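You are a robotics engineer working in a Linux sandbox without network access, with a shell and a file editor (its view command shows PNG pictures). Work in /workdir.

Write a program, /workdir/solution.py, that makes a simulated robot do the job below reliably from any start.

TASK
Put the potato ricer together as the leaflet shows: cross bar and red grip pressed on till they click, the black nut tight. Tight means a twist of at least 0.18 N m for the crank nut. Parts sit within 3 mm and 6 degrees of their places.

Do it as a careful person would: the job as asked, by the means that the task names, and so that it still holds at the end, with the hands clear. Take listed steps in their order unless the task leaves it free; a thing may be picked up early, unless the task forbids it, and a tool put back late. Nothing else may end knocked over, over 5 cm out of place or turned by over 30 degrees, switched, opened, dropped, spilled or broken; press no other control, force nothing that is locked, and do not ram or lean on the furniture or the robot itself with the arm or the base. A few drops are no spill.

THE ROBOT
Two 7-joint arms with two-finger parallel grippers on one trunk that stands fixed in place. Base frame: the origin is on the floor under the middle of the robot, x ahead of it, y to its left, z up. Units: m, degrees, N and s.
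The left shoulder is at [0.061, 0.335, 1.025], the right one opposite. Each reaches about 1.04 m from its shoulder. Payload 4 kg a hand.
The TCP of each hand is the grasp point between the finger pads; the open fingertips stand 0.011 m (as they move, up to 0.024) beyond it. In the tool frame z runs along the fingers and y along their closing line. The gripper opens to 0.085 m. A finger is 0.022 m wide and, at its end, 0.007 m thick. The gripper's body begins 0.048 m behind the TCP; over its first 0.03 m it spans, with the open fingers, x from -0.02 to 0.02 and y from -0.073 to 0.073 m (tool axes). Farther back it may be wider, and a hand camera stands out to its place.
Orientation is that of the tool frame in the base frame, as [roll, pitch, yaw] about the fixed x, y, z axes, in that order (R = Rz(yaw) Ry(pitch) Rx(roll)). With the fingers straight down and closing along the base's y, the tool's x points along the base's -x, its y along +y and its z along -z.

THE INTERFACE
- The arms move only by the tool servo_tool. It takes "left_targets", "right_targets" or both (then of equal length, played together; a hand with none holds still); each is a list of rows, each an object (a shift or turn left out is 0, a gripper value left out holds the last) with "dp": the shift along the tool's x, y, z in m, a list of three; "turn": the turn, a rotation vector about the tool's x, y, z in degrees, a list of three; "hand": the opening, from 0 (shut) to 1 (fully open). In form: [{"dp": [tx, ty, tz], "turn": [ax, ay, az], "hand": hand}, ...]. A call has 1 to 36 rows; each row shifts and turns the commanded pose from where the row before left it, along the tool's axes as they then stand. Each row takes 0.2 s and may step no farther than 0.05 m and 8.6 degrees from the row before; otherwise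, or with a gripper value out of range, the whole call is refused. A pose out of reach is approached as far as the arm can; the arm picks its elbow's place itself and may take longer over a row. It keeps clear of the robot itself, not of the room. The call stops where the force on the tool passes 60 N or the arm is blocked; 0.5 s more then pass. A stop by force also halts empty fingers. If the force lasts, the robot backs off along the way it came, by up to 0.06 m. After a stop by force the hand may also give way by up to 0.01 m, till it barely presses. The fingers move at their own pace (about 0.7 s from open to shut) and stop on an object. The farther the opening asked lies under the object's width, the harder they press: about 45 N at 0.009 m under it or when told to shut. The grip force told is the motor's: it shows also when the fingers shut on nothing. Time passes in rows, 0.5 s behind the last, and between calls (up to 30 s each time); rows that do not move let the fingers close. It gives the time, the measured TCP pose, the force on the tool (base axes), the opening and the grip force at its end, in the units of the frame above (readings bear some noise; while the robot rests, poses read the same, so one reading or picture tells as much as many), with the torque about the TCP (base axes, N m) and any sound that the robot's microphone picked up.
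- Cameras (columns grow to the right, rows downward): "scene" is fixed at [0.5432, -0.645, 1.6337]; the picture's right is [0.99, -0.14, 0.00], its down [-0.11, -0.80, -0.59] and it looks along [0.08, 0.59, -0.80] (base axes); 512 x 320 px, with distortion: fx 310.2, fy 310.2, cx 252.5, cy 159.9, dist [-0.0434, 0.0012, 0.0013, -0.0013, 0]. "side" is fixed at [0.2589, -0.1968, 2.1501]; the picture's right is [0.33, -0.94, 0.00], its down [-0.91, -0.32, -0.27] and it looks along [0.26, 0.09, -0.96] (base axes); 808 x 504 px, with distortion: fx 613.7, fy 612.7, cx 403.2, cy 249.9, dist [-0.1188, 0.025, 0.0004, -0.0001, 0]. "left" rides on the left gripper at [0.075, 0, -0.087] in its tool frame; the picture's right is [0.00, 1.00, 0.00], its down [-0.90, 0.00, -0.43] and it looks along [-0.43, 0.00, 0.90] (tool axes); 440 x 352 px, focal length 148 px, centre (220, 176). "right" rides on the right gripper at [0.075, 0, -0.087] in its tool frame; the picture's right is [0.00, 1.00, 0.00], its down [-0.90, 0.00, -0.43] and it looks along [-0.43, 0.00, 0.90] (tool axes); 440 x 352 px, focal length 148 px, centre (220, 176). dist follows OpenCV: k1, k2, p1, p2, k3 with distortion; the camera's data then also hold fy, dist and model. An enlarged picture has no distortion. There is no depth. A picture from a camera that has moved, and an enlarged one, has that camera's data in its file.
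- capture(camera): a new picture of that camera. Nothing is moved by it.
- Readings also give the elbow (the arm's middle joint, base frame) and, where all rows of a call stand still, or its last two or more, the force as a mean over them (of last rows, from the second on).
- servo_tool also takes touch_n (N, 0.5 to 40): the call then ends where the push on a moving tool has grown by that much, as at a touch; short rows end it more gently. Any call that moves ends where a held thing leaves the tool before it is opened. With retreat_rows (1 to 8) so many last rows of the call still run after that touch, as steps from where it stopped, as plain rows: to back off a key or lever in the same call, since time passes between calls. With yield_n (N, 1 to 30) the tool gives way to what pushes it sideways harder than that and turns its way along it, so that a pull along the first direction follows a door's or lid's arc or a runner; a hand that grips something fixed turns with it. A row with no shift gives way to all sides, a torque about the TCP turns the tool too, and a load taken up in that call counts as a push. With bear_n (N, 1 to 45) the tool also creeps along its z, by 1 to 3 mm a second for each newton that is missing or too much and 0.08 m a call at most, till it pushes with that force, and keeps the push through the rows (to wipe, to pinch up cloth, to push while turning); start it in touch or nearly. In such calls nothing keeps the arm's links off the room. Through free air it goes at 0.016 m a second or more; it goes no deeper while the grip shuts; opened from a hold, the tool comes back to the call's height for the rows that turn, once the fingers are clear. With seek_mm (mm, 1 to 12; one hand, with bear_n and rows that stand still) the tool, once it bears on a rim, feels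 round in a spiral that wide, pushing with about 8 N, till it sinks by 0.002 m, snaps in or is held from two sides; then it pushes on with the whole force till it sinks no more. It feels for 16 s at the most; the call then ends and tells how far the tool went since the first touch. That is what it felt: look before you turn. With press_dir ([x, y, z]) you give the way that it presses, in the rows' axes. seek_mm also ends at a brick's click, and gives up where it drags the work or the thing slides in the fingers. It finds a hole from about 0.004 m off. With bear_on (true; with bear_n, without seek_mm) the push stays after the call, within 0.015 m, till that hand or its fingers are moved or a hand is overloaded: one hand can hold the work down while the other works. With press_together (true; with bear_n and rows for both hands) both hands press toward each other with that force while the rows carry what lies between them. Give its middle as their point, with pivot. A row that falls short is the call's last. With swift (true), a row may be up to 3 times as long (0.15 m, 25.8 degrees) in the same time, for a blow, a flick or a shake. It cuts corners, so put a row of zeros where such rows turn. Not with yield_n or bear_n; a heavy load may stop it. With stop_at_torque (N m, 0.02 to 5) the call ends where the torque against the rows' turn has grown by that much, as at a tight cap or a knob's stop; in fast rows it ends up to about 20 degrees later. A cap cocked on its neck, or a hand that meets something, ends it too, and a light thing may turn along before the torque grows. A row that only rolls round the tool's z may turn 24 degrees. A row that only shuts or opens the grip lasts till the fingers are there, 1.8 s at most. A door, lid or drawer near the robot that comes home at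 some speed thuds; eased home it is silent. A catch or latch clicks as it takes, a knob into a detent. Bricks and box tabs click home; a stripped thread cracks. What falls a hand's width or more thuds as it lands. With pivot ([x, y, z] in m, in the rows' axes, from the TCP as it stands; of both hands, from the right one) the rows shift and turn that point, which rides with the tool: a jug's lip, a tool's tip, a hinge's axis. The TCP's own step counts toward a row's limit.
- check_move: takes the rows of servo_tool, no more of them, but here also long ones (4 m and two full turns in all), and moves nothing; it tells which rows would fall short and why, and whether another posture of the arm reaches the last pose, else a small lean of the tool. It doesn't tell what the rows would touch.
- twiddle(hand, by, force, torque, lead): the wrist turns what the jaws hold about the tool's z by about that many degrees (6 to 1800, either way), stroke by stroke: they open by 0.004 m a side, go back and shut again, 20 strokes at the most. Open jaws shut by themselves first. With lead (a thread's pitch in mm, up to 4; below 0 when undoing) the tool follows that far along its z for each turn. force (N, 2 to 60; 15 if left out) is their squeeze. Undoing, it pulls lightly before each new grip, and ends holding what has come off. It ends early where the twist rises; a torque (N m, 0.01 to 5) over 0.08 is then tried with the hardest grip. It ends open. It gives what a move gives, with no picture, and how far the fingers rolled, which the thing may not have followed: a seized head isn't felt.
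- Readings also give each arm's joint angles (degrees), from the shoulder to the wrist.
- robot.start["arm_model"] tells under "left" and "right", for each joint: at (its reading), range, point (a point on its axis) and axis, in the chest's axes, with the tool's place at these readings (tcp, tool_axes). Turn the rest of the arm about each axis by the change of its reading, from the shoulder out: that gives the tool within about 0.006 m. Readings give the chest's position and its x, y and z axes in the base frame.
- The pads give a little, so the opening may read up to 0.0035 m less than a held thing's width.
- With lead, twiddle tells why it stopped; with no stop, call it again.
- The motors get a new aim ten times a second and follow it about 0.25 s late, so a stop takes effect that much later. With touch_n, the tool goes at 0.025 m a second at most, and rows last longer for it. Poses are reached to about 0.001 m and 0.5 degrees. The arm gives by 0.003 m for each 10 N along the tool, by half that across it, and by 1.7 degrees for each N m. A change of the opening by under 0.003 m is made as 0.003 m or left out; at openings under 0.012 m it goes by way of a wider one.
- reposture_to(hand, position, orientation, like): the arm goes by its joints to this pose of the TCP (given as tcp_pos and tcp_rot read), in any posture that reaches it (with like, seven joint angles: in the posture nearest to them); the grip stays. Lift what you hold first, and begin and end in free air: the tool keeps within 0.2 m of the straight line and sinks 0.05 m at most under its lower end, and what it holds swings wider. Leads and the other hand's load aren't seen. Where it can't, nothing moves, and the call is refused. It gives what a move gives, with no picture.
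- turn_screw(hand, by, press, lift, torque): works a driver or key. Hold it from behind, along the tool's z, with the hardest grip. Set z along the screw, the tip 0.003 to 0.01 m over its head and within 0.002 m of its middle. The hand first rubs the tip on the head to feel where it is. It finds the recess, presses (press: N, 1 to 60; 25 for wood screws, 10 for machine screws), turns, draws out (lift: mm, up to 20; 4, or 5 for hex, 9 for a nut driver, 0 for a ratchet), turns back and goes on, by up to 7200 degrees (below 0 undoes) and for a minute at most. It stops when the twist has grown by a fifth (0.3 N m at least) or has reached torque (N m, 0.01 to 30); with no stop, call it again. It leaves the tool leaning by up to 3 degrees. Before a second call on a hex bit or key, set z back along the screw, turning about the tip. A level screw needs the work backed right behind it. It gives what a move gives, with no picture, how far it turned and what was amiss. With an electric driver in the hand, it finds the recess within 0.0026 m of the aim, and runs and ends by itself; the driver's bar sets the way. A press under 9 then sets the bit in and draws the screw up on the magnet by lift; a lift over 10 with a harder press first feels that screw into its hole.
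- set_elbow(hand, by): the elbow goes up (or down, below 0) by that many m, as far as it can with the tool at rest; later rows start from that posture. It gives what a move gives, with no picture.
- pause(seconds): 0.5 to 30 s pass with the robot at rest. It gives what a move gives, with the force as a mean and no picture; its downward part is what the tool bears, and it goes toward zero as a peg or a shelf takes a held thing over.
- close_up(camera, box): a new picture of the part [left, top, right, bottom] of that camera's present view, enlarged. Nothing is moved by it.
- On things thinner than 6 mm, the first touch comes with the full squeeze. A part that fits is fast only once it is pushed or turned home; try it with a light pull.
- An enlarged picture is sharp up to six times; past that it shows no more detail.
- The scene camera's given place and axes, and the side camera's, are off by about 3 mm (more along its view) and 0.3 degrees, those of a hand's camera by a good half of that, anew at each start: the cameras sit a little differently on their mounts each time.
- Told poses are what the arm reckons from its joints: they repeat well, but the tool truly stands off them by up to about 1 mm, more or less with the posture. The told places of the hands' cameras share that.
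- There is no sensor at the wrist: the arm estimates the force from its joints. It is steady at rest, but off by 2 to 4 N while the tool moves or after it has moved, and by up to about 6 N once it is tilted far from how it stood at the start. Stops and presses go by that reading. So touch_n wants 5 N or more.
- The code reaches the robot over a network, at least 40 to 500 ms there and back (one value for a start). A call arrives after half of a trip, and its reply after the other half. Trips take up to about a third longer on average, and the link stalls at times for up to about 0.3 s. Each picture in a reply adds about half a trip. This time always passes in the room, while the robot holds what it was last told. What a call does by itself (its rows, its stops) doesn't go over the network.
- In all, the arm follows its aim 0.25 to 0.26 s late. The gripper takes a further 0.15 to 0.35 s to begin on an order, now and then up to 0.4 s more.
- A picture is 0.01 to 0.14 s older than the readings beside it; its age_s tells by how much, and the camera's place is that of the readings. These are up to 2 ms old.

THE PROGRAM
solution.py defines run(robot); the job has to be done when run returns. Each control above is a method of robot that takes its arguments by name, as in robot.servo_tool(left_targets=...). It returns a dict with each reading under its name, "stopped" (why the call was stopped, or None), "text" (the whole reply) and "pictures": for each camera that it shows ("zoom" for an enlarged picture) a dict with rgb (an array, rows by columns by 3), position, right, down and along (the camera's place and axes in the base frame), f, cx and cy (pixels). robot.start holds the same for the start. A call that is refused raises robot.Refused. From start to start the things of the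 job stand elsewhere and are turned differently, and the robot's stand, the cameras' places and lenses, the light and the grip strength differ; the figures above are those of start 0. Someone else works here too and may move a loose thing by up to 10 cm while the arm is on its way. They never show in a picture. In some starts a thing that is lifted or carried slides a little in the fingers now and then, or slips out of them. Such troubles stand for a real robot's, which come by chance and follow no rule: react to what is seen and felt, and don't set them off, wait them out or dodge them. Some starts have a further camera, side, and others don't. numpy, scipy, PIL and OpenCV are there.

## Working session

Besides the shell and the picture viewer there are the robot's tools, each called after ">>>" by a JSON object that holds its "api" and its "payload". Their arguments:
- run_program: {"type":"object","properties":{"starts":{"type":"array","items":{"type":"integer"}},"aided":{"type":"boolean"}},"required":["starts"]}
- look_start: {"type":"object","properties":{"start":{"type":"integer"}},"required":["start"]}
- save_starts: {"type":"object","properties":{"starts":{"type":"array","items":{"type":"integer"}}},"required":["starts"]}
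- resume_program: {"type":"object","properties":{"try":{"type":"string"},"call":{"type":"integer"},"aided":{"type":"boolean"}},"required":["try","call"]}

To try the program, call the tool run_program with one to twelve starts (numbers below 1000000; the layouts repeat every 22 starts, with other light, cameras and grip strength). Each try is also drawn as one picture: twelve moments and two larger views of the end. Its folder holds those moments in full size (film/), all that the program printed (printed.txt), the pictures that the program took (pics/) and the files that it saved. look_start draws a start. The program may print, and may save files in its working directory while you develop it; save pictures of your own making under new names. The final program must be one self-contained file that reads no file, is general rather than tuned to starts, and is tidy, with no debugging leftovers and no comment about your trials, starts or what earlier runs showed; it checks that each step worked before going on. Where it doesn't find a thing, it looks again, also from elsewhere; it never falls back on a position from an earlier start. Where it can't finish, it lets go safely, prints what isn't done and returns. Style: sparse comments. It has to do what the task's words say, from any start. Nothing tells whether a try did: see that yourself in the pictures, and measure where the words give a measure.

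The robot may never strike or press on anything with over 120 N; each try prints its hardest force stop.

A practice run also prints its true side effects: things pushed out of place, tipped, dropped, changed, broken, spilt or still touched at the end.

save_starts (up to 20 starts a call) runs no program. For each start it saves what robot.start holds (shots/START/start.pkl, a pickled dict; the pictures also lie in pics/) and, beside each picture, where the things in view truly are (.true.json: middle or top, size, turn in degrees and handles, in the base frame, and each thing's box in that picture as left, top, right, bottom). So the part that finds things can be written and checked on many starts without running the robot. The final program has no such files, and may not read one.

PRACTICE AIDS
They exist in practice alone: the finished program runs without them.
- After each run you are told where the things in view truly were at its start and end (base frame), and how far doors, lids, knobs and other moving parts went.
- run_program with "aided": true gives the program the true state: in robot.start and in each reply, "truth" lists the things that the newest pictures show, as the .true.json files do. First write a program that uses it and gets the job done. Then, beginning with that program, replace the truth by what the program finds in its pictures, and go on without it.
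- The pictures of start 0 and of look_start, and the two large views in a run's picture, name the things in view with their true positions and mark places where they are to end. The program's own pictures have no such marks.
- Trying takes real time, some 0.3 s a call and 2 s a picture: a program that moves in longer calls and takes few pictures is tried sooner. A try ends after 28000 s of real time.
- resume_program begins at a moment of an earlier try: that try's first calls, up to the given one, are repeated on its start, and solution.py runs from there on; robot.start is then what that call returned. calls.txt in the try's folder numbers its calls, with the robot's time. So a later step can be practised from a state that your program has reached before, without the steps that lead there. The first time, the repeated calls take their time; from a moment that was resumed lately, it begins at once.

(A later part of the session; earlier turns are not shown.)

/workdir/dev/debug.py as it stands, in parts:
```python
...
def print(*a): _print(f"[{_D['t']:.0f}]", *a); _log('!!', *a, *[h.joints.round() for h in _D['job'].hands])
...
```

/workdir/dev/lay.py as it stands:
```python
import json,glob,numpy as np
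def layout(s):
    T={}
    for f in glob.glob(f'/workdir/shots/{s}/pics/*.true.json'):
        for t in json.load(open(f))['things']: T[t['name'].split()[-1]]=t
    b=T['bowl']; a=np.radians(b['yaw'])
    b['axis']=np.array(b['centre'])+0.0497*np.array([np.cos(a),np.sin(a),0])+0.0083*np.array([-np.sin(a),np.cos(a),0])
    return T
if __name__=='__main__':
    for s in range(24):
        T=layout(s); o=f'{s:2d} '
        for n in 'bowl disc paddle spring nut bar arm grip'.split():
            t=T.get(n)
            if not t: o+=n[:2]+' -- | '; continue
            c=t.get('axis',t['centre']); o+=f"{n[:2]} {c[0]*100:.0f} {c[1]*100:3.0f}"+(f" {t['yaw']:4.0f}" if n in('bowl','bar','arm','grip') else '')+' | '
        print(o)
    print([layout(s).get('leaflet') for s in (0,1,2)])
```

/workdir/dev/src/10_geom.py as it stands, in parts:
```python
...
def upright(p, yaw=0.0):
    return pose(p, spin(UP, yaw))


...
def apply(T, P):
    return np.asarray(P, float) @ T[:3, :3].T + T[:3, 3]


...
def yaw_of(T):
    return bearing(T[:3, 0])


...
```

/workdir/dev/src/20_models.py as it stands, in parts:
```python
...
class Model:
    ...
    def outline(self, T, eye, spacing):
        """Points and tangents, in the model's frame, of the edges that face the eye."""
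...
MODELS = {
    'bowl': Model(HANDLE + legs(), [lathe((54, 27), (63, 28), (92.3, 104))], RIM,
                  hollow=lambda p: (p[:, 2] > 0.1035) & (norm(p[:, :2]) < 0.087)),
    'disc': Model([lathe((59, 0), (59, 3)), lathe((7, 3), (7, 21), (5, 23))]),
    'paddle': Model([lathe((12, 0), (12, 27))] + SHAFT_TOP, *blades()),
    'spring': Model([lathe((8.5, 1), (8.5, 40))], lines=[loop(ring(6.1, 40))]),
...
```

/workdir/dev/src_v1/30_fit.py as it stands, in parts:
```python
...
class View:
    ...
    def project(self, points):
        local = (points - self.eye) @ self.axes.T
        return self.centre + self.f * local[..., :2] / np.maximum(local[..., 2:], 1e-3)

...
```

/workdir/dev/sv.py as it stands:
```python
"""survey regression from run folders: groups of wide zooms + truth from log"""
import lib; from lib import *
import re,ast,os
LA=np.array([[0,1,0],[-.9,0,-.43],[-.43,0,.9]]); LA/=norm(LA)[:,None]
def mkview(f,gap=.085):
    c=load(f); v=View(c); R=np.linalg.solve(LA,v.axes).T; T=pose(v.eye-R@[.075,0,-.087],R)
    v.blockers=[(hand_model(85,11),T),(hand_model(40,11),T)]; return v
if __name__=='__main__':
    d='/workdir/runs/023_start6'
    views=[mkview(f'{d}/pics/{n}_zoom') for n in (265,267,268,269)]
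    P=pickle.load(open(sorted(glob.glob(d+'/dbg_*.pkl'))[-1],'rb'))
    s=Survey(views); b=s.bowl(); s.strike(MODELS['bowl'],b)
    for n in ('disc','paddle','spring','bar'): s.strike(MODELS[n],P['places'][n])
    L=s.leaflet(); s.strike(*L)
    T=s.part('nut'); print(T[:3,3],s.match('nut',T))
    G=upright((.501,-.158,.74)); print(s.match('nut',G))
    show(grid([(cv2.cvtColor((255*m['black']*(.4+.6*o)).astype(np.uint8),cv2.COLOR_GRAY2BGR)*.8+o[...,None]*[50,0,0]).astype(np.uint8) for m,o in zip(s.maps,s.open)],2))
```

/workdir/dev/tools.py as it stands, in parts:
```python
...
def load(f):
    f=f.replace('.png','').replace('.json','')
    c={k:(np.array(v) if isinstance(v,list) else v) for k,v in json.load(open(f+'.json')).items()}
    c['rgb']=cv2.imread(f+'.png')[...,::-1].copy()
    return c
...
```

```bash
cd /workdir; cat dev/src/20_models.py; cat dev/src/35_survey.py
```

```text
# ---------------------------------------------------------------- shapes, given in mm

def ring(radius, z, x=0.0, y=0.0, count=None):
    a = np.linspace(0, 2 * np.pi, count or (72 if radius > 30 else 32), endpoint=False)
    return np.c_[x + radius * np.cos(a), y + radius * np.sin(a), np.full(len(a), float(z))]


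def lathe(*profile, x=0.0, y=0.0):
    count = 72 if max(r for r, _ in profile) > 30 else 32
    return np.vstack([ring(r, z, x, y, count) for r, z in profile])


def block(xs, ys, zs):
    return np.array(list(itertools.product(xs, ys, zs)), float)


def rod(a, b, radius):
    a, b = np.array(a, float), np.array(b, float)
    across = np.linalg.svd((b - a)[None])[2][1:]
    section = ring(radius, 0, count=16)[:, :2] @ across
    return np.vstack([a + section, b + section])


def loop(points):
    return np.vstack([points, points[:1]])


def spaced(a, b, counts):
    """Points spread along the segments a-b, and the segment that each lies on."""
    index = np.repeat(np.arange(len(a)), counts)
    share = (np.arange(len(index)) - np.repeat(np.cumsum(counts) - counts, counts) + 0.5) / counts[index]
    return a[index] + (b - a)[index] * share[:, None], index


class Solid:
    def __init__(self, points):
        points = np.asarray(points, float) / 1000
        hull = ConvexHull(points)
        self.corners = points[hull.vertices]
        self.planes = np.unique(hull.equations.round(6), axis=0)
        self.triangles = points[hull.simplices]
        normals, edges = hull.equations[:, :3], []
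        for i, k in itertools.product(range(len(normals)), range(3)):
            j = hull.neighbors[i, k]
            if i < j and normals[i] @ normals[j] < 0.9999:
                edges.append([*np.delete(self.triangles[i], k, axis=0), normals[i], normals[j]])
        self.edges = np.array(edges)

    def hides(self, points, eye):
        depth = points @ self.planes[:, :3].T + self.planes[:, 3] + 2e-4
        rate = (eye - points) @ self.planes[:, :3].T
        reach = -depth / np.where(np.abs(rate) < 1e-12, 1e-12, rate)
        enter = np.where(rate < 0, reach, 0).max(1, initial=0)
        return enter < np.where(rate >= 0, reach, 1).min(1, initial=1)

    def skin(self, step):
        found = [self.corners]
        for a, b, c in self.triangles:
            n = int(max(norm(b - a), norm(c - a), norm(c - b)) / step) + 1
            u, v = np.array([(i, j) for i in range(n + 1) for j in range(n + 1 - i)]).T / n
            found.append(a + u[:, None] * (b - a) + v[:, None] * (c - a))
        return np.vstack(found)


class Model:
    """Convex solids whose edges show, plain ones whose edges don't, and further lines."""

    def __init__(self, solids=(), plain=(), lines=(), hollow=None):
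        drawn = [Solid(s) for s in solids]
        self.solids = drawn + [Solid(s) for s in plain]
        edges = [s.edges for s in drawn]
        for line in lines:
            line = np.asarray(line, float) / 1000
            edges.append(np.stack([line[:-1], line[1:], 0 * line[1:], 0 * line[1:]], 1))
        self.edges = np.concatenate(edges) if edges else np.zeros((0, 4, 3))
        self.corners = np.vstack([s.corners for s in self.solids] + [self.edges[:, 0], self.edges[:, 1]])
        self.middle = (self.corners.min(0) + self.corners.max(0)) / 2
        self.radius = norm(self.corners - self.middle).max()
        self.hollow, self._skin = hollow, None

    @property
    def skin(self):
        if self._skin is None:
            step = 0.003 if self.radius < 0.11 else 0.005 if self.radius < 0.2 else 0.012
            points = np.vstack([s.skin(step) for s in self.solids])
            if self.hollow:
                points = points[~self.hollow(points)]
            self._skin = points[np.unique(np.round(points / step), axis=0, return_index=True)[1]]
        return self._skin

    def hides(self, T, points, eye):
        back = inverse(T)
        points, eye = apply(back, points), apply(back, eye)
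        hidden = np.zeros(len(points), bool)
        for solid in self.solids:
            hidden |= solid.hides(points, eye)
        return hidden

    def outline(self, T, eye, spacing):
        """Points and tangents, in the model's frame, of the edges that face the eye."""
        eye = apply(inverse(T), eye)
        a, b, n1, n2 = self.edges.transpose(1, 0, 2)
        sight = eye - (a + b) / 2
        f1, f2 = (n1 * sight).sum(1) > 0, (n2 * sight).sum(1) > 0
        keep = (f1 != f2) | (f1 & ((n1 * n2).sum(1) < 0.8)) | (norm(n1) == 0)
        a, b, sight = a[keep], b[keep], sight[keep]
        ends = np.cumsum(norm(np.cross(b - a, sight)) / norm(sight) ** 2 / spacing).astype(int)
        points, index = spaced(a, b, np.diff(ends, prepend=0))
        seen = ~self.hides(np.eye(4), points, eye)
        return points[seen], ((b - a) / norm(b - a)[:, None])[index][seen]


def blades():
    pieces, lines = [], []
    for start in (0, 180):
        def rim(radius, share, lift=0.0):
            return at(radius * unit(start + 120 * share), 3.5 + 16 * share + lift)
        shares = np.linspace(0, 1, 13)
        for k in (0, 4, 8):
            pieces.append([rim(r, s, dz) for r in (11, 53) for s in shares[k:k + 5] for dz in (-2.5, -1)])
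        lines.append([rim(12, 0)] + [rim(53, s) for s in shares] + [rim(12, 1)])
    return pieces, lines


def lobes(z):
    return [at((14.5 + 0.6 * (-1) ** (k // 3 % 2) * (1 if k % 3 == 1 else 0.5)) * unit(5 * k), z) for k in range(73)]


def legs():
    pieces = []
    for angle in (30, 150, 270):
        d = unit(angle)
        pieces += [lathe((9, 0), (9, 6), x=100 * d[0], y=100 * d[1]), rod(at(100 * d, 5), at(96 * d, 32), 3.5),
                   rod(at(96 * d, 32), at(68 * d, 50), 3.5)]
    return pieces


SHAFT_TOP = [lathe((5, 27), (5, 86)), block((-4, 4), (-4, 4), (86, 96)), lathe((3, 96), (3, 108.4), (2.4, 109))]
HANDLE = [rod((-104, 0, 80), (-195, 0, 80), 11), rod((-84, 0, 80), (-104, 0, 80), 4)]
RIM = [loop(ring(92.3, 104)), loop(ring(88, 104))]
RIM_MODEL = Model(plain=[lathe((1, 0), (1, 1))], lines=RIM)
PIN = lathe((4, 6), (4, 27), (3, 28), x=72)
PIN_MODEL = Model([PIN], lines=[[(55, -8, 6), *[(72, 0, 6) + 8 * unit(a) for a in range(-90, 91, 15)], (55, 8, 6)]])
SHAFT_MODEL = Model([lathe((5, 76), (5, 86))] + SHAFT_TOP[1:])
MODELS = {
    'bowl': Model(HANDLE + legs(), [lathe((54, 27), (63, 28), (92.3, 104))], RIM,
                  hollow=lambda p: (p[:, 2] > 0.1035) & (norm(p[:, :2]) < 0.087)),
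    'disc': Model([lathe((59, 0), (59, 3)), lathe((7, 3), (7, 21), (5, 23))]),
    'paddle': Model([lathe((12, 0), (12, 27))] + SHAFT_TOP, *blades()),
    'spring': Model([lathe((8.5, 1), (8.5, 40))], lines=[loop(ring(6.1, 40))]),
    'bar': Model([block((-98, 98), (-11, 11), (11, 14)), lathe((11, 14), (11, 24))],
                 [block((s * 92, s * 98), (-11, 11), (0, 11)) for s in (-1, 1)], [loop(ring(5.75, 24))]),
    'crank': Model([lathe((11, 0), (11, 12)), np.vstack([block((8,), (-8, 8), (0, 6)), lathe((8, 0), (8, 6), x=72)]),
                    PIN], lines=[loop(ring(6.15, 12, count=8)[1::2])]),
    'nut': Model(plain=[lathe((14, 0), (14, 15), (13.1, 18))], lines=[lobes(0), lobes(15), loop(ring(13.15, 18))]),
    'grip': Model([lathe((8.5, 0), (13.2, 12), (14, 26), (11.9, 35), (5.7, 38.6))], lines=[loop(ring(12, 35))]),
}


def finger_reach(gap):
    """How far the fingertips stand beyond the TCP."""
    return np.interp(gap, [0.021, 0.030, 0.042, 0.059, 0.085], [0.024, 0.0236, 0.0224, 0.019, 0.011])


def hand_boxes(gap):
    """The gripper as boxes (low and high corner) in the tool frame; the first two are the pads."""
    g, tip = gap * 500, finger_reach(gap) * 1000
    sided = [(11, g, g + 7, tip - 38, tip), (7.5, g + 6, g + 13, tip - 46, tip - 8),
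             (20, 0.8 * g + 3, g + 28, tip - 62, tip - 42), (20, 0, 0.5 * g + 48, tip - 80, tip - 62),
             (20, 0, 0.3 * g + 63, -112, tip - 80)]
    boxes = [((-x, min(s * a, s * b), z0), (x, max(s * a, s * b), z1)) for x, a, b, z0, z1 in sided for s in (1, -1)]
    boxes += [((-32, -32, -100), (32, 32, -54)), ((-44, -44, -380), (44, 44, -92)), ((38, -15, -120), (102, 15, -82)),
              ((-58, -25, -128), (-34, 25, -84)), ((38, -47, -185), (84, 47, -138))]
    return np.array(boxes) / 1000


@functools.lru_cache(None)
def hand_model(gap_mm, count=None):
    return Model(plain=[block(*(1000 * box.T + [-0.5, 0.5])) for box in hand_boxes(gap_mm / 1000)[:count]])


def pad_model(gap):
    g, corner = gap * 500 - 0.4, np.radians([0, 22.5, 45, 67.5, 90])
    half = [(10.8, -26.5)] + [(6 + 4.8 * np.cos(a), 6.2 + 4.8 * np.sin(a)) for a in corner]
    profile = half + [(-x, z) for x, z in half]
    return Model([[(x, s * y, z) for x, z in profile for y in (g, g + 6.7)] for s in (-1, 1)],
                 lines=[[(x, s * (g + 1.7), z) for x, z in half[:4]] for s in (-1, 1)])


def resting(name, R):
    """The pose of a part that lies in the attitude R with its middle over the origin."""
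    model = MODELS[name]
    return pose(at(-R @ model.middle, TABLE - (model.corners @ R[2]).min()), R)


def tipped(angle):
    return spin((0, 1, 0), -angle)


STANDING = np.eye(3)
# For each way that a part can lie: its attitude, and the yaws that look different.
RESTS = {
    'disc': [(STANDING, [0])],
    'paddle': [(STANDING, range(0, 180, 15)), (tipped(113.4) @ spin(UP, 22.3), range(0, 360, 12))],
    'bar': [(STANDING, range(0, 180, 6))],
    'crank': [(STANDING, range(0, 360, 10))],
    'grip': [(tipped(83), range(0, 360, 20)), (STANDING, [0])],
    'nut': [(STANDING, [0]), (tipped(89), range(0, 180, 20))],
    'spring': [(STANDING, [0]), (tipped(89), range(0, 180, 15))],
}
NAMES = {'bowl': 'bowl', 'disc': 'sieve disc', 'paddle': 'paddle', 'spring': 'spring', 'bar': 'cross bar',
         'crank': 'crank arm', 'nut': 'nut', 'grip': 'red grip'}
COLOURS = {'grip': 'red', 'nut': 'black'}


# ---------------------------------------------------------------- finding things on the table

def silhouette(view, model, T, grow=0):
    mask = np.zeros(view.size[::-1], np.uint8)
    for solid in model.solids:
        corners = apply(T, solid.corners)
        if ((corners - view.eye) @ view.axes[2]).max() > 0:
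            pixels = np.clip(view.project(corners), -4000, 4000).astype(np.float32)
            cv2.fillConvexPoly(mask, np.round(cv2.convexHull(pixels) * 16).astype(np.int32), 1, shift=4)
    return cv2.dilate(mask, np.ones((2 * grow + 1,) * 2)) if grow else mask


def colour_maps(view):
    """Soft masks of what differs in colour from the table top, and a mask of the top itself."""
    r, g, b = cv2.split(np.log(cv2.GaussianBlur(view.rgb.astype(np.float32), (0, 0), 0.6) + 8))
    yellow, redness = (r + g) / 2 - b, r - g
    likely = (yellow > 0.3) & (redness < 0.4 * yellow)
    if likely.mean() < 0.02:
        likely[:] = True
    yellow, redness, light = yellow / np.median(yellow[likely]), redness - np.median(redness[likely]), g - np.median(g[likely])
    red = np.clip((redness - 0.35) / 0.2, 0, 1)
    grey = np.clip((0.8 - yellow) / 0.25, 0, 1) * (1 - red)
    dark = np.clip((-0.55 - light) / 0.25, 0, 1)
    return {'red': red, 'black': np.clip((0.95 - yellow) / 0.25, 0, 1) * (1 - red) * np.clip((-0.15 - light) / 0.35, 0, 1),
            'metal': grey * (1 - 0.6 * dark), 'any': np.maximum(red, grey), 'top': (yellow > 0.8) & (np.abs(redness) < 0.12)}


class Survey:
    """What a set of wide views shows. Each thing found is struck out of the views."""

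    def __init__(self, views):
        self.views, self.maps, self.open, self.spots = views, [colour_maps(v) for v in views], [], []
        top = []
        for view, maps in zip(views, self.maps):
            v, u = np.mgrid[:view.size[1], :view.size[0]]
            self.spots.append(view.on_plane(np.dstack([u, v]), TABLE)[..., :2])
            count, labels, stats, _ = cv2.connectedComponentsWithStats(cv2.erode(maps['top'].astype(np.uint8), np.ones((3, 3))))
            if count > 1:
                top.append(self.spots[-1][labels == 1 + stats[1:, cv2.CC_STAT_AREA].argmax()][::3])
        corners = cv2.convexHull(np.vstack(top).astype(np.float32))
        self.table = ConvexHull(cv2.approxPolyDP(corners, 0.003, True)[:, 0]).equations
        for view, spots in zip(views, self.spots):
            free = self.inside(spots) > 0.001
            for model, T in view.blockers:
                free &= silhouette(view, model, T, 2) == 0
            self.open.append(free.astype(np.float32))

    def inside(self, points):
        """How far points lie within the outline of the table."""
        return -(points[..., :2] @ self.table[:, :2].T + self.table[:, 2]).max(-1)

    def strike(self, model, T, grow=3):
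        for view, free in zip(self.views, self.open):
            free[silhouette(view, model, T, grow) > 0] = 0

    def bowl(self):
        circle = np.vstack([ring(r, 104, count=24) for r in (88, 92.3)]) / 1000
        tangents = np.cross(UP, circle) / 0.09
        places = np.array([(x, y, TABLE) for x in np.arange(0.45, 1.05, 0.006) for y in np.arange(-0.5, 0.5, 0.006)])
        rates = sum(v.respond(places[:, None] + circle, np.broadcast_to(tangents, (len(places), 48, 3)), 4).mean(1) for v in self.views)
        fits = []
        for _ in range(3):
            place = places[rates.argmax()]
            rates[norm(places - place) < 0.03] = 0
            fits.append(Fit(self.views, RIM_MODEL, pose(place), level(0.01)))
        best = max(fits, key=lambda f: f.score)
        grasp = np.linspace((-0.110, 0, 0.08), (-0.19, 0, 0.08), 12)
        yaws = np.arange(0, 360, 2.0)
        points = np.array([apply(upright(best.T[:3, 3], yaw), grasp) for yaw in yaws])
        red = sum(cv2.remap(cv2.GaussianBlur(m['red'], (0, 0), 4), *v.project(points).astype(np.float32).transpose(2, 0, 1), cv2.INTER_LINEAR).mean(1)
                  for v, m in zip(self.views, self.maps))
        if best.score < 0.25 or red.max() < 0.3:
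            return None
        return Fit(self.views, MODELS['bowl'], upright(best.T[:3, 3], yaws[red.argmax()]), level(0.003), [(UP, 3)], pivot=best.T[:3, 3]).T

    def leaflet(self):
        """The leaning board as a wedge behind the longest straight edge of any large patch."""
        border = []
        for maps, free, spots in zip(self.maps, self.open, self.spots):
            patch = cv2.morphologyEx(((maps['any'] > 0.5) * free).astype(np.uint8), cv2.MORPH_OPEN, np.ones((5, 5)))
            count, labels, stats, _ = cv2.connectedComponentsWithStats(patch)
            beside = cv2.dilate(maps['top'].astype(np.uint8), np.ones((5, 5))) > 0
            for k in range(1, count):
                blob = spots[labels == k]
                if cv2.contourArea(cv2.convexHull(blob.astype(np.float32))) > 0.016 and np.ptp(blob, axis=0).max() > 0.16:
                    border.append(spots[(labels == k) & beside & (self.inside(spots) > 0.02)])
        border = np.vstack(border) if border else np.zeros((0, 2))
        if len(border) < 50:
            return None
        best = (0,)
        for yaw in np.arange(-60, 60.0):
            depth = border @ unit(yaw)[:2]
            counts, steps = np.histogram(depth, np.arange(depth.min() - 0.004, depth.max() + 0.008, 0.004))
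            counts = counts[1:] + counts[:-1]
            best = max(best, (counts.max(), yaw, steps[counts.argmax() + 1]))
        _, yaw, front = best
        along = border[np.abs(border @ unit(yaw)[:2] - front) < 0.005] @ unit(yaw + 90)[:2]
        ends = 1000 * np.percentile(along, [0.5, 99.5]) + [-5, 5]
        wedge = Model(plain=[[(x, y, z) for x, z in ((-3, 0), (178, 272), (250, 0)) for y in ends]])
        return wedge, upright(at(front * unit(yaw), TABLE), yaw)

    def match(self, name, T):
        """Share of the part's outline that is filled and free around, and the most that a view shows of it."""
        gain = area = most = 0.0
        for view, maps, free in zip(self.views, self.maps, self.open):
            body = silhouette(view, MODELS[name], T)
            if not body.any():
                continue
            rim = cv2.dilate(body, np.ones((7, 7))) - cv2.dilate(body, np.ones((3, 3)))
            shown = (body * free).sum()
            gain += (body * free * maps[COLOURS.get(name, 'metal')]).sum() - (rim * free * maps['any']).sum()
            area += shown
            most = max(most, shown / body.sum() * view.shows(apply(T, MODELS[name].corners)).mean())
        return gain / max(area, 1), most

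    def candidates(self, name):
        """For each way that a part can lie, the poses that match a patch, with their quality."""
        model, rests = MODELS[name], [(resting(name, R), yaws, []) for R, yaws in RESTS[name]]
        for view, maps, free in zip(self.views, self.maps, self.open):
            own, other = maps[COLOURS.get(name, 'metal')] * free, maps['any'] * free
            count, _, stats, centres = cv2.connectedComponentsWithStats(cv2.dilate((own > 0.5).astype(np.uint8), np.ones((3, 3))))
            for k, (rest, yaws, found) in itertools.product(range(1, count), rests):
                spot = view.on_plane(centres[k], apply(rest, model.middle)[2])
                poses = [upright(at(spot, 0), yaw) @ rest for yaw in yaws]
                if 0.3 < stats[k, cv2.CC_STAT_AREA] / max(silhouette(view, model, poses[0]).sum(), 1) < 60:
                    found.append(max((self._slide(view, model, T, own, other, free, stats[k]) for T in poses), key=lambda f: f[0]))
        for _, _, found in rests:
            rated = []
            for _, T, view in sorted(found, key=lambda f: -f[0])[:5]:
                for option in (T, Fit([view], model, T, level(0.003), [(UP, 6)]).T):
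                    quality, shown = self.match(name, option)
                    rated.append((quality * min(1, shown / 0.5), option))
            yield sorted((r for r in rated if r[0] > 0.3), key=lambda r: -r[0])

    def part(self, name, doubted):
        def trust(T):
            return 0.6 ** sum(norm(apply(T, MODELS[name].middle) - p) < 0.02 for p in doubted)

        rated = [(quality * 0.8 ** k * trust(T), T) for k, found in enumerate(self.candidates(name)) for quality, T in found]
        return max(rated, key=lambda r: r[0], default=(0, None))[1]

    @staticmethod
    def _slide(view, model, T, own, other, free, box):
        """Slides the outline of a part in the pose T over a patch."""
        middle = apply(T, model.middle)
        half = int(np.abs(view.project(apply(T, model.corners)) - view.project(middle)).max()) + 5
        centre = np.round(view.project(middle))
        body = cv2.getRectSubPix(np.pad(silhouette(view, model, T), 1), (2 * half + 1,) * 2, tuple(centre + 1), patchType=cv2.CV_32F)
        rim = cv2.dilate(body, np.ones((7, 7))) - cv2.dilate(body, np.ones((3, 3)))
        pad = half + half // 2
        window = np.s_[box[1]:box[1] + box[3] + 2 * pad, box[0]:box[0] + box[2] + 2 * pad]
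        filled, around = (np.pad(m, pad)[window] for m in (own - 0.35 * free, other))
        gain = cv2.matchTemplate(filled, body, cv2.TM_CCORR) - cv2.matchTemplate(around, rim, cv2.TM_CCORR)
        _, best, _, place = cv2.minMaxLoc(gain)
        pixel = view.project(middle) + np.array(place) + box[:2] - pad + half - centre
        return best / max(body.sum(), 1), shifted(T, view.on_plane(pixel, middle[2]) - middle), view
```

```bash
cd /workdir; ls runs/036_start11 runs/036_start11/pics runs/036_start11/film | head -60; grep -h "STEP\|bowl moved\|survey" runs/030_start11/log.txt | cut -c1-150; python - <<'E'
import json,glob
for n in range(22):
    f=sorted(glob.glob(f'shots/{n}/pics/*scene.true.json')) or sorted(glob.glob(f'shots/{n}/**/*.true.json',recursive=True))
    d=json.load(open(f[0])); d=d if isinstance(d,list) else d.get('things',d)
    print(n,[ (t['name'].split()[-1],t['yaw']) for t in d])
E
```

```text
runs/036_start11:
calls.txt
dbg_001_crank.jpg
dbg_001_crank.pkl
dbg_002_nut.jpg
dbg_002_nut.pkl
film
film.png
log.txt
pics
printed.txt
solution.py
state_7_214.pkl

runs/036_start11/film:
00_0s.png
01_25s.png
02_49s.png
03_80s.png
04_107s.png
05_135s.png
06_168s.png
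07_208s.png
08_262s.png
09_347s.png
10_434s.png
11_531s.png

runs/036_start11/pics:
253_zoom.json
253_zoom.png
254_zoom.json
254_zoom.png
[8|6] STEP 0 disc
[8|10] survey 4 {'bowl': ([0.714, 0.014], 0, 0), 'disc': ([0.668, -0.184], 1, 0), 'paddle': ([0.827, -0.223], 151, 0), 'bar': ([0.623, 0.295], 103, 0)
[28|23]   bowl moved 1.3 score 0.49 err [-1.2 -0.8] yaw -1.1 tilt 0.0/0 z [0.74, 0.844]
[40|35] STEP 1 paddle
[44|40] survey 4 {'bowl': ([0.715, 0.014], -1, 0), 'paddle': ([0.827, -0.223], 151, 0), 'bar': ([0.624, 0.296], 103, 0), 'crank': ([0.784, 0.174], 138
[70|55]   bowl moved 1.5 score 0.47 err [-1.4 -0. ] yaw -2.1 tilt 0.0/0 z [0.74, 0.844]
[84|68] STEP 2 spring
[87|74] survey 4 {'bowl': ([0.714, 0.014], -2, 0), 'bar': ([0.624, 0.296], 103, 0), 'crank': ([0.784, 0.174], 138, 0), 'grip': ([0.795, 0.374], 0, 83)
[108|90]   bowl moved 1.1 score 0.51 err [-1.  -0.9] yaw -2.7 tilt 0.0/0 z [0.74, 0.844]
[125|103] STEP 3 bar
[129|109] survey 4 {'bowl': ([0.715, 0.014], -3, 0), 'bar': ([0.624, 0.295], 103, 0), 'crank': ([0.784, 0.174], 138, 0), 'grip': ([0.795, 0.374], 0, 8
[147|123]   bowl moved 2.8 score 0.40 err [-2.4 -1.2] yaw -2.9 tilt 0.0/0 z [0.74, 0.844]
[163|138] STEP 4 None
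[177|151] STEP 5 crank
[180|156] survey 4 {'bowl': ([0.713, 0.012], -3, 0), 'crank': ([0.784, 0.174], 138, 0), 'grip': ([0.795, 0.375], 0, 83), 'nut': ([0.59, -0.33], -1, 0)
[196|169]   bowl moved 3.5 score 0.41 err [-0.5  0.2] yaw -2.8 tilt 0.0/0 z [0.74, 0.844]
[211|183] STEP 6 nut
[216|189] survey 4 {'bowl': ([0.714, 0.015], -3, 0), 'grip': ([0.795, 0.379], 20, 83), 'nut': ([0.59, -0.33], -1, 0)}
[233|203]   bowl moved 2.0 score 0.43 err [-1.  -1.5] yaw -2.8 tilt 0.0/0 z [0.74, 0.844]
[244|214] STEP 7 None
[253|219]   bowl moved 1.9 score 0.42 err [-0.1 -0.3] yaw -4.2 tilt 0.0/0 z [0.74, 0.844]
[503|359] STEP 8 None
[507|362]   bowl moved 0.9 score 0.40 err [-1.8 -0.9] yaw -4.3 tilt 0.0/0 z [0.74, 0.844]
[520|374]   bowl moved 1.4 score 0.41 err [-1.2  0.3] yaw -4.4 tilt 0.0/0 z [0.74, 0.844]
0 [('bowl', -110.0), ('disc', -89.0), ('paddle', -72.0), ('spring', 9.0), ('arm', 75.0), ('bar', -92.0), ('nut', 153.0), ('grip', 33.0)]
1 [('bowl', -95.0), ('disc', -82.0), ('paddle', -151.0), ('spring', -29.0), ('arm', 4.0), ('bar', -84.0), ('nut', 11.0), ('grip', -24.0)]
2 [('bowl', -95.0), ('disc', -80.0), ('paddle', 1.0), ('spring', -176.0), ('arm', 89.0), ('bar', 104.0), ('nut', 154.0), ('grip', -172.0)]
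3 [('bowl', 86.0), ('disc', -117.0), ('paddle', -6.0), ('spring', -21.0), ('arm', 108.0), ('bar', 79.0), ('nut', -1.0), ('grip', -7.0)]
4 [('bowl', -90.0), ('disc', -95.0), ('paddle', -75.0), ('spring', 74.0), ('arm', -145.0), ('bar', 82.0), ('nut', 158.0), ('grip', -102.0)]
5 [('bowl', -87.0), ('disc', -91.0), ('paddle', 85.0), ('spring', -143.0), ('arm', -139.0), ('bar', -14.0), ('nut', 107.0), ('grip', -87.0)]
6 [('bowl', -85.0), ('disc', -82.0), ('paddle', -95.0), ('spring', -151.0), ('arm', 172.0), ('bar', -97.0), ('nut', -42.0), ('grip', -98.0)]
7 [('bowl', -91.0), ('disc', 154.0), ('paddle', 75.0), ('spring', 121.0), ('arm', 69.0), ('bar', -98.0), ('nut', 131.0), ('grip', 128.0)]
8 [('bowl', -9.0), ('disc', 102.0), ('paddle', 8.0), ('spring', 54.0), ('arm', 99.0), ('bar', -14.0), ('nut', -176.0), ('grip', 130.0)]
9 [('bowl', -88.0), ('disc', -86.0), ('paddle', -56.0), ('spring', 29.0), ('arm', -15.0), ('bar', 89.0), ('nut', -72.0), ('grip', -12.0)]
10 [('bowl', -90.0), ('disc', 66.0), ('paddle', 104.0), ('spring', -28.0), ('arm', 172.0), ('bar', 88.0), ('nut', -136.0), ('grip', 115.0)]
11 [('bowl', 0.0), ('disc', -7.0), ('paddle', -28.0), ('spring', -121.0), ('arm', 137.0), ('bar', -77.0), ('nut', -12.0), ('grip', -172.0)]
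12 [('bowl', -90.0), ('disc', 86.0), ('paddle', 102.0), ('spring', -133.0), ('arm', 11.0), ('bar', 107.0), ('nut', 132.0), ('grip', 153.0)]
13 [('bowl', -84.0), ('disc', -27.0), ('paddle', -43.0), ('spring', 135.0), ('arm', 96.0), ('bar', 77.0), ('nut', -167.0), ('grip', 177.0)]
14 [('bowl', -88.0), ('disc', 108.0), ('paddle', -110.0), ('spring', 138.0), ('arm', 8.0), ('bar', 114.0), ('nut', -35.0), ('grip', 30.0)]
15 [('bowl', 180.0), ('disc', -59.0), ('paddle', 0.0), ('spring', 5.0), ('arm', -29.0), ('bar', 173.0), ('nut', 164.0), ('grip', -137.0)]
16 [('bowl', -95.0), ('disc', 1.0), ('paddle', -46.0), ('spring', 61.0), ('arm', 71.0), ('bar', -80.0), ('nut', -127.0), ('grip', 18.0)]
17 [('bowl', -97.0), ('disc', -125.0), ('paddle', -81.0), ('spring', 118.0), ('arm', 88.0), ('bar', -50.0), ('nut', 108.0), ('grip', 132.0)]
18 [('bowl', -110.0), ('disc', 89.0), ('paddle', 102.0), ('spring', 64.0), ('arm', 71.0), ('bar', -105.0), ('nut', -80.0), ('grip', -134.0)]
19 [('bowl', -92.0), ('disc', 166.0), ('paddle', 178.0), ('spring', -112.0), ('arm', -160.0), ('bar', 84.0), ('nut', -164.0), ('grip', -38.0)]
20 [('bowl', -84.0), ('disc', 107.0), ('paddle', -161.0), ('spring', -180.0), ('arm', -177.0), ('bar', -92.0), ('nut', 151.0), ('grip', 179.0)]
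21 [('bowl', -97.0), ('disc', 165.0), ('paddle', 12.0), ('spring', -76.0), ('arm', 90.0), ('bar', -92.0), ('nut', -14.0), ('grip', -76.0)]
```

```bash
cd /workdir; python - <<'E'
from PIL import Image
import numpy as np
a=Image.open('runs/036_start11/film/00_0s.png'); b=Image.open('runs/036_start11/film/11_531s.png')
print(a.size,b.size)
W=Image.new('RGB',(a.width*2,a.height)); W.paste(a,(0,0)); W.paste(b,(a.width,0)); W.resize((W.width*1,W.height*1)).save('dev/m.png')
E
ls runs/030_start11/dbg_*sight*jpg
```

```text
(640, 400) (640, 400)
runs/030_start11/dbg_004_sight_disc.jpg
runs/030_start11/dbg_010_sight_paddle.jpg
runs/030_start11/dbg_016_sight_spring.jpg
runs/030_start11/dbg_022_sight_bar.jpg
runs/030_start11/dbg_028_sight_crank.jpg
runs/030_start11/dbg_034_sight_nut.jpg
```

View /workdir/dev/m.png

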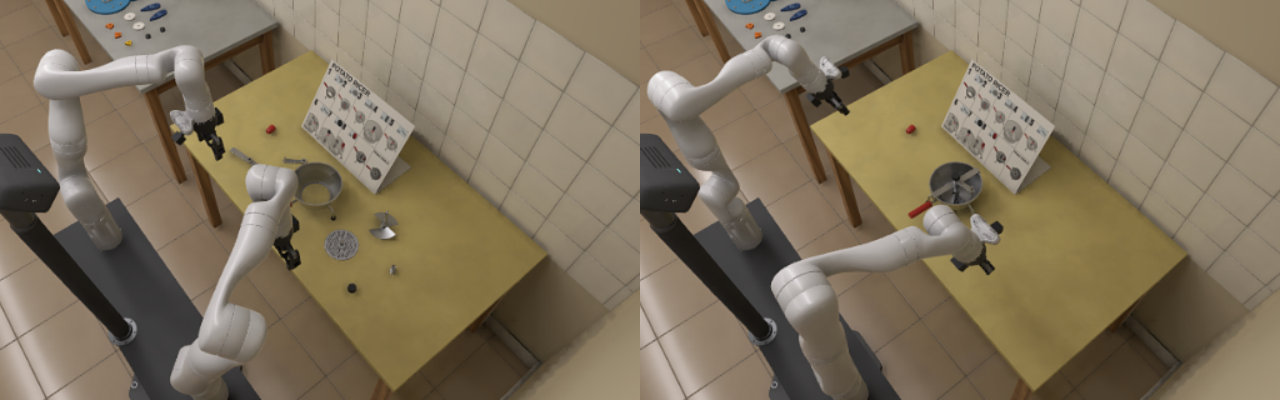

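```bash
cd /workdir/dev; cat > e_tmp.py <<'E'
from lib import *
import pickle, glob
ims=[]
for f in ['../runs/036_start11/dbg_001_crank.pkl','../runs/030_start11/dbg_028_sight_crank.pkl', '../runs/030_start11/dbg_004_sight_disc.pkl']:
    d=pickle.load(open(f,'rb'))
    v=View(d['views'][0]); T=d['places']['bowl']
    im=cv2.resize(np.ascontiguousarray(v.rgb[...,::-1]),None,fx=2,fy=2)
    for yaw,col in ((0,(0,255,0)),(yaw_of(T),(0,0,255))):
        TT=upright(T[:3,3],yaw)
        P=apply(TT,MODELS['bowl'].outline(TT,v.eye,4/v.f)[0])
        for u in v.project(P): cv2.circle(im,(int(round(2*u[0]+.5)),int(round(2*u[1]+.5))),1,col,-1)
    ims.append(im)
cv2.imwrite('m.png',np.hstack([ims[0],ims[2]]))
E
python e_tmp.py
```

```text
(no output)
```

View /workdir/dev/m.png

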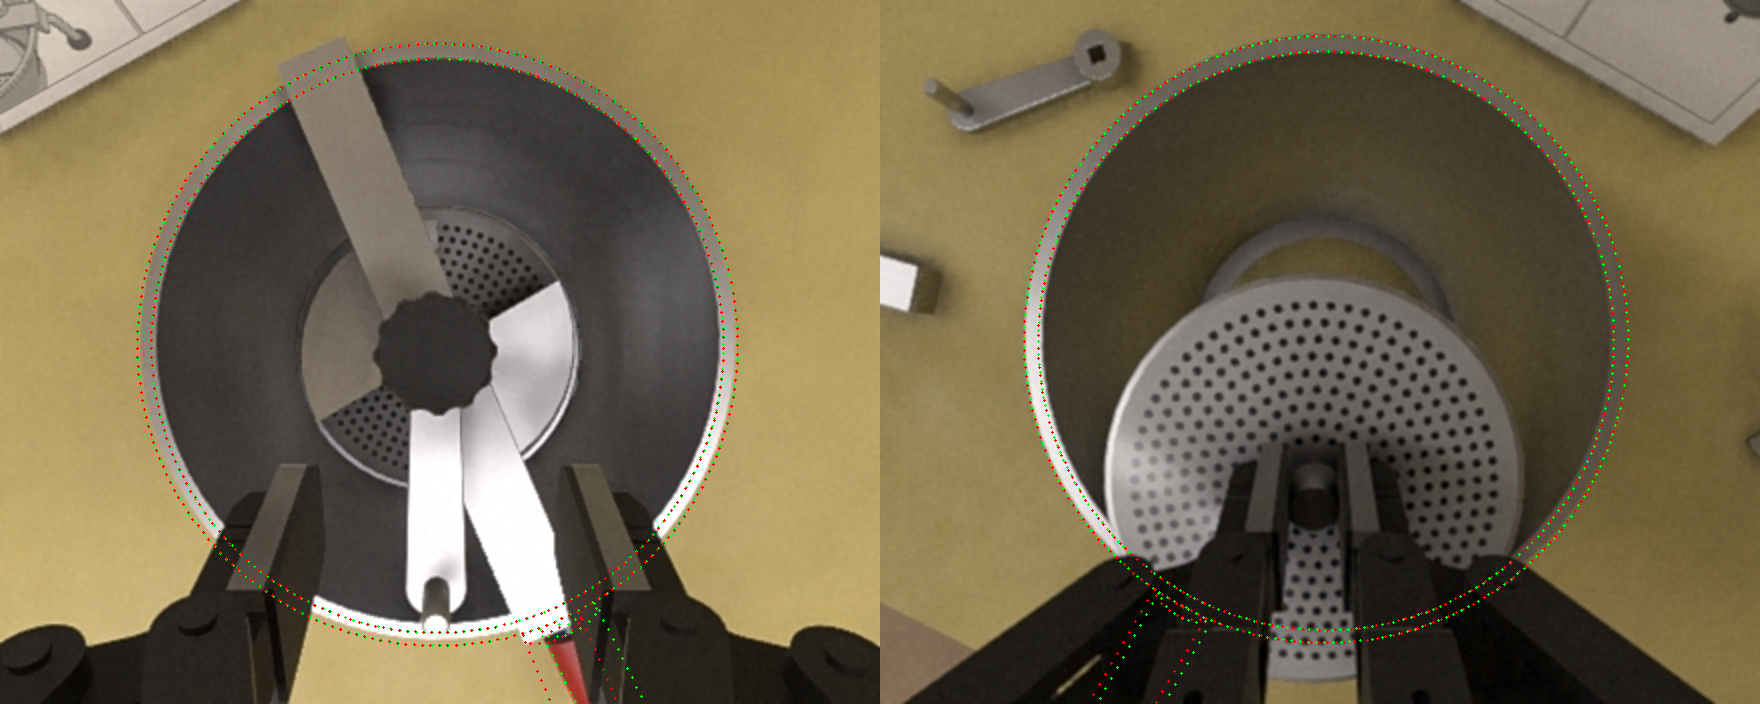

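```bash
cd /workdir/dev; cat svt.py; cat ed.py; cat moved.py; cat kin.py
```

```text
"""run the survey on svset.pkl; print rating of chosen and of the true pose"""
import lib; from lib import *
import os
from sv import mkview
S=pickle.load(open('svset.pkl','rb')); sel=[int(a) for a in sys.argv[1:]] or range(len(S))
def truepose(n,t):
    if n=='grip' and t['tilt']>45: return upright(at(t['centre'],0),t['yaw'])@resting('grip',tipped(83))
    return tpose(n,t)
for i in sel:
    e=S[i]; t=tname(e['truth']); views=[mkview(f) for f in e['files']]
    for v in views: v.blockers=v.blockers[:1]
    s=Survey(views); b=s.bowl(); s.strike(MODELS['bowl'],b)
    for n in e['fitted']: s.strike(MODELS[n],e['places'][n])
    L=s.leaflet(); s.strike(*L); o=f"{i} {e['run'][-11:]}"
    for n in RESTS:
        if n in e['fitted'] or n not in t: continue
        Q=truepose(n,t[n]); qt=s.match(n,Q)[0]
        if n in('nut','spring') and '-c' in os.environ.get('X',''):
            st=[]
            for v,f in zip(views,s.open):
                r,g,bl=cv2.split(np.log(v.rgb.astype(np.float32)+8)); y=(r+g)/2-bl; top=colour_maps(v)['top']
                m=cv2.erode(silhouette(v,MODELS[n],Q),np.ones((3,3)))*f>0
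                if m.sum()>10: st.append(f"{np.median(g[m])-np.median(g[top]):.2f},{np.median(y[m])/np.median(y[top]):.2f}")
            o+=f" [{' '.join(st)}]"
        T=s.part(n,[]); T=T[1] if isinstance(T,tuple) else T
        if T is None: o+=f' | {n[:2]} NONE/{qt:.2f}'; continue
        d=norm(apply(T,MODELS[n].middle)-apply(Q,MODELS[n].middle))*1000
        o+=f" | {n[:2]} {s.match(n,T)[0]:.2f}/{qt:.2f}"+(f" D{d:.0f} {T[:2,3].round(2)}" if d>6 else '')+(' LIES' if lies(T)!=lies(Q) else '')
        if n in('crank','grip') and abs(wrap(yaw_of(T)-yaw_of(Q)))>25: o+=' FLIP'
        s.strike(MODELS[n],T)
    print(o,flush=True)
def sub(f,a,b):
    f={'G':'src/10_geom.py','M':'src/20_models.py','F':'src/30_fit.py','S':'src/35_survey.py','H':'src/40_hand.py','P':'src/50_plan.py','J':'src/60_job.py','D':'debug.py','K':'kin.py'}[f]
    f='/workdir/dev/'+f; s=open(f).read(); assert s.count(a)==1,(f,s.count(a),a); open(f,'w').write(s.replace(a,b))
def between(f,a,b,new):
    g={'G':'src/10_geom.py','M':'src/20_models.py','F':'src/30_fit.py','S':'src/35_survey.py','H':'src/40_hand.py','P':'src/50_plan.py','J':'src/60_job.py','D':'debug.py','K':'kin.py'}[f]
    s=open('/workdir/dev/'+g).read(); i=s.index(a); j=s.index(b,i); sub(f,s[i:j],new)
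import pickle,glob,sys,numpy as np
for run in sys.argv[1:]:
    last={}
    for f in sorted(glob.glob(run+'/dbg*.pkl')):
        d=pickle.load(open(f,'rb')); held=[h[2][0] for h in d['hands'] if h[2]]
        for n,t in d['truth'].items():
            m={'arm':'crank'}.get(n,n); c=np.array(t['centre'])
            if n in last and np.linalg.norm(c-last[n][0])>.006 and m not in held and m not in d['fitted']: print(run[5:],n,last[n][0],last[n][1],'->',c,t['yaw'],t['tilt'],f[-24:])
            last[n]=(c,f[-24:])
"""kinematics-only run of the whole job: python kin.py [-v] [-m seed] layouts..."""
import lib; from lib import *
import copy,builtins
args=sys.argv[1:]; V='-v' in args; args=[a for a in args if a!='-v']
seed=None; LIE=[]
if '-m' in args: i=args.index('-m'); seed=int(args[i+1]); del args[i:i+2]
if '-l' in args: i=args.index('-l'); LIE=args[i+1].split(','); del args[i:i+2]
W={}
class FR:
    class Refused(Exception): pass
    def __init__(s,st): s.start=st
Hand.restore_posture=lambda s:None
class FFit:
    def __init__(s,views,model,T,*a,**k): s.T,s.score,s.seen=T,.6,1
lib.Fit=FFit
def servo(rig,a):
    job=W['job']
    for h in rig.hands:
        for r in a.get(h.name+'_targets',[]):
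            W['t']+=.2*max(1,norm(np.array(r.get('dp',[0,0,0])))/.005 if 'touch_n' in a else 1)
            T=h.tool@pose(r.get('dp',(0,0,0)),Rotation.from_rotvec(r.get('turn',(0,0,0)),degrees=True).as_matrix())
            assert norm(np.array(r.get('dp',[0,0,0])))<=(.15 if a.get('swift') else .05) and norm(np.array(r.get('turn',[0,0,0])))<=(25.8 if a.get('swift') else 8.6),r
            if 'touch_n' in a:
                stop=W.get('floor')
                if h.held and W['floor'] is not None and (T@h.held[1])[2,3]<W['floor']-1e-4 and T[2,3]<h.tool[2,3]-1e-4:
                    h.tool=shifted(T,(T-h.tool)[:3,3]/(T-h.tool)[2,3]*(W['floor']-(T@h.held[1])[2,3])); return 'touch'
            h.tool=T; L=norm(T[:3,3]-WRIST*T[:3,2]-h.shoulder); W['L']=max(W['L'],L)
            if 'hand' in r: h.gap=r['hand']*.085 or W.get('width',0); W['t']+=1
            if W['free']:
                W['room']=min(W['room'],(job.room(h,W['free'][h.name],T),W['step']))
    W['t']+=.8
    if 'bear_n' in a and a['bear_n']>20: rig.clicks+=1
Rig.servo=servo
Hand.can=lambda s,p:all(norm(T[:3,3]-WRIST*T[:3,2]-s.shoulder)<.733 for T in p)
Hand.calibrate=lambda s:True
Hand.picture=lambda s,b:None
def interpret(s,views):
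    for n,T in W['P'].items():
        if n not in s.places: s.places[n]=T
    s.leaflet,s.table_room=W['leaf'],lambda p:np.minimum(p[:,0]-.46,.62-np.abs(p[:,1])); return list(s.places)
Job.interpret=interpret
Job.inspect=lambda s,h,n,f:s.places[n]
Job.confirm=lambda s,n:True
Job.crank_from=lambda s,v:(s.places['crank'],.6)
Job.held_pose=lambda s,h,G:(G,0)
def wrapm(cls,name,pre,post=None):
    f=getattr(cls,name)
    def g(s,*a,**k):
        pre(s,*a,**k)
        try: r=f(s,*a,**k)
        finally:
            if post: post(s)
        return r
    setattr(cls,name,g)
def _take(s,n,m):
    W['width']=m.grasp.width; W['floor']=None; a=tool_angles(m.grasp.tool[:3,:3],0)
    W['o']+=f" {m.hand.name[0]}{a[1]:.0f}{'R' if abs(a[2])>3 else ''}:{m.cost:.0f}"+('s' if norm(m.slide) else '')
    if V: print(n,m.grasp.tool[:3,3],a.round(),m.goal[:3,3],tool_angles((m.goal@inverse(s.places[n])@m.grasp.tool)[:3,:3],0).round())
wrapm(Job,'take',_take,lambda s:W.update(width=0))
wrapm(Job,'insert',lambda s,h,g:W.update(floor=g[2,3]))
wrapm(Job,'set_down',lambda s,h,g:W.update(floor=g[2,3]))
wrapm(Job,'grasp_nut',lambda s,h:W.update(width=.029),lambda s:W.update(width=0))
wrapm(Job,'travel',lambda s,h,*a,**k:W.update(free={h.name:s.obstacles(h)}),lambda s:W.update(free=None))
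def _att(s,name,action): W['step']=name or getattr(action,'__name__','press'); W['o']+=f" |{W['step'][:2]}" if name else ''
wrapm(Job,'attempt',_att)
def _stroke(s,hand,stop,tilt,low,high,t,tw):
    if not s.__dict__.get('said'): W['o']+=f" [{hand.name[0]}{tilt} {high-low:.0f}]"; s.said=1
    s.swing(hand,high,tilt,23); s.swing(hand,low,tilt,16); s.wound+=999; return [.4]
Job.stroke=_stroke
lib.print=lambda *a:W.update(o=W['o']+('' if 'together' in a[0] else ' !!'+a[0][-45:]))
def setup(s):
    L=tname(layout(s%22)); P={n:tpose(n,t) for n,t in L.items()}
    P['grip']=upright(at(L['grip']['centre'],0),L['grip']['yaw'])@resting('grip',tipped(83))
    leaf=(Model(plain=[[(x, y, z) for x, z in ((-3, 0), (178, 272), (250, 0)) for y in (-200,200)]]),upright((max(.89,*[apply(T,MODELS[n].corners)[:,0].max()+.03 for n,T in P.items() if abs(T[1,3])<.22]),0,TABLE),0))
    rng=np.random.default_rng([seed or 0,s])
    for n in PARTS:
        if seed is None and n not in LIE: continue
        O=Obstacles([(MODELS[m],T) for m,T in P.items() if m!=n]+[leaf])
        for _ in range(40):
            c=apply(P[n],MODELS[n].middle); d=unit(rng.uniform(0,360))*rng.uniform(0,.1 if seed else .03)
            T=shifted(turned(P[n],c,UP,rng.uniform(-20,20)),d)
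            if n in LIE: T=upright(at(c+d,0),rng.uniform(0,360))@resting(n,RESTS[n][1][0])
            if O.part_room(n,T)>.015 and apply(T,MODELS[n].corners)[:,0].min()>.47 and norm((c+d-P['bowl'][:3,3])[:2])>.1 and min(norm((c+d)[:2]-[.06,y]) for y in(.335,-.335))<.84: P[n]=T; break
    return P,leaf
if __name__=='__main__':
  for s in [int(a) for a in args] or range(22):
    P,leaf=setup(s); t0=time.time()
    job=Job(FR(pickle.load(open(f'/workdir/shots/{s%22}/start.pkl','rb'))))
    W.update(job=job,P=P,leaf=leaf,o=f'{s:2d}',t=0,L=0,room=(1,''),free=None,floor=None,width=0)
    job.run()
    builtins.print(W['o'][:330],f"|| room {W['room'][0]*1000:.0f} {W['room'][1]} L{W['L']:.3f} t{W['t']:.0f} cpu{time.time()-t0:.0f}",flush=True)
```

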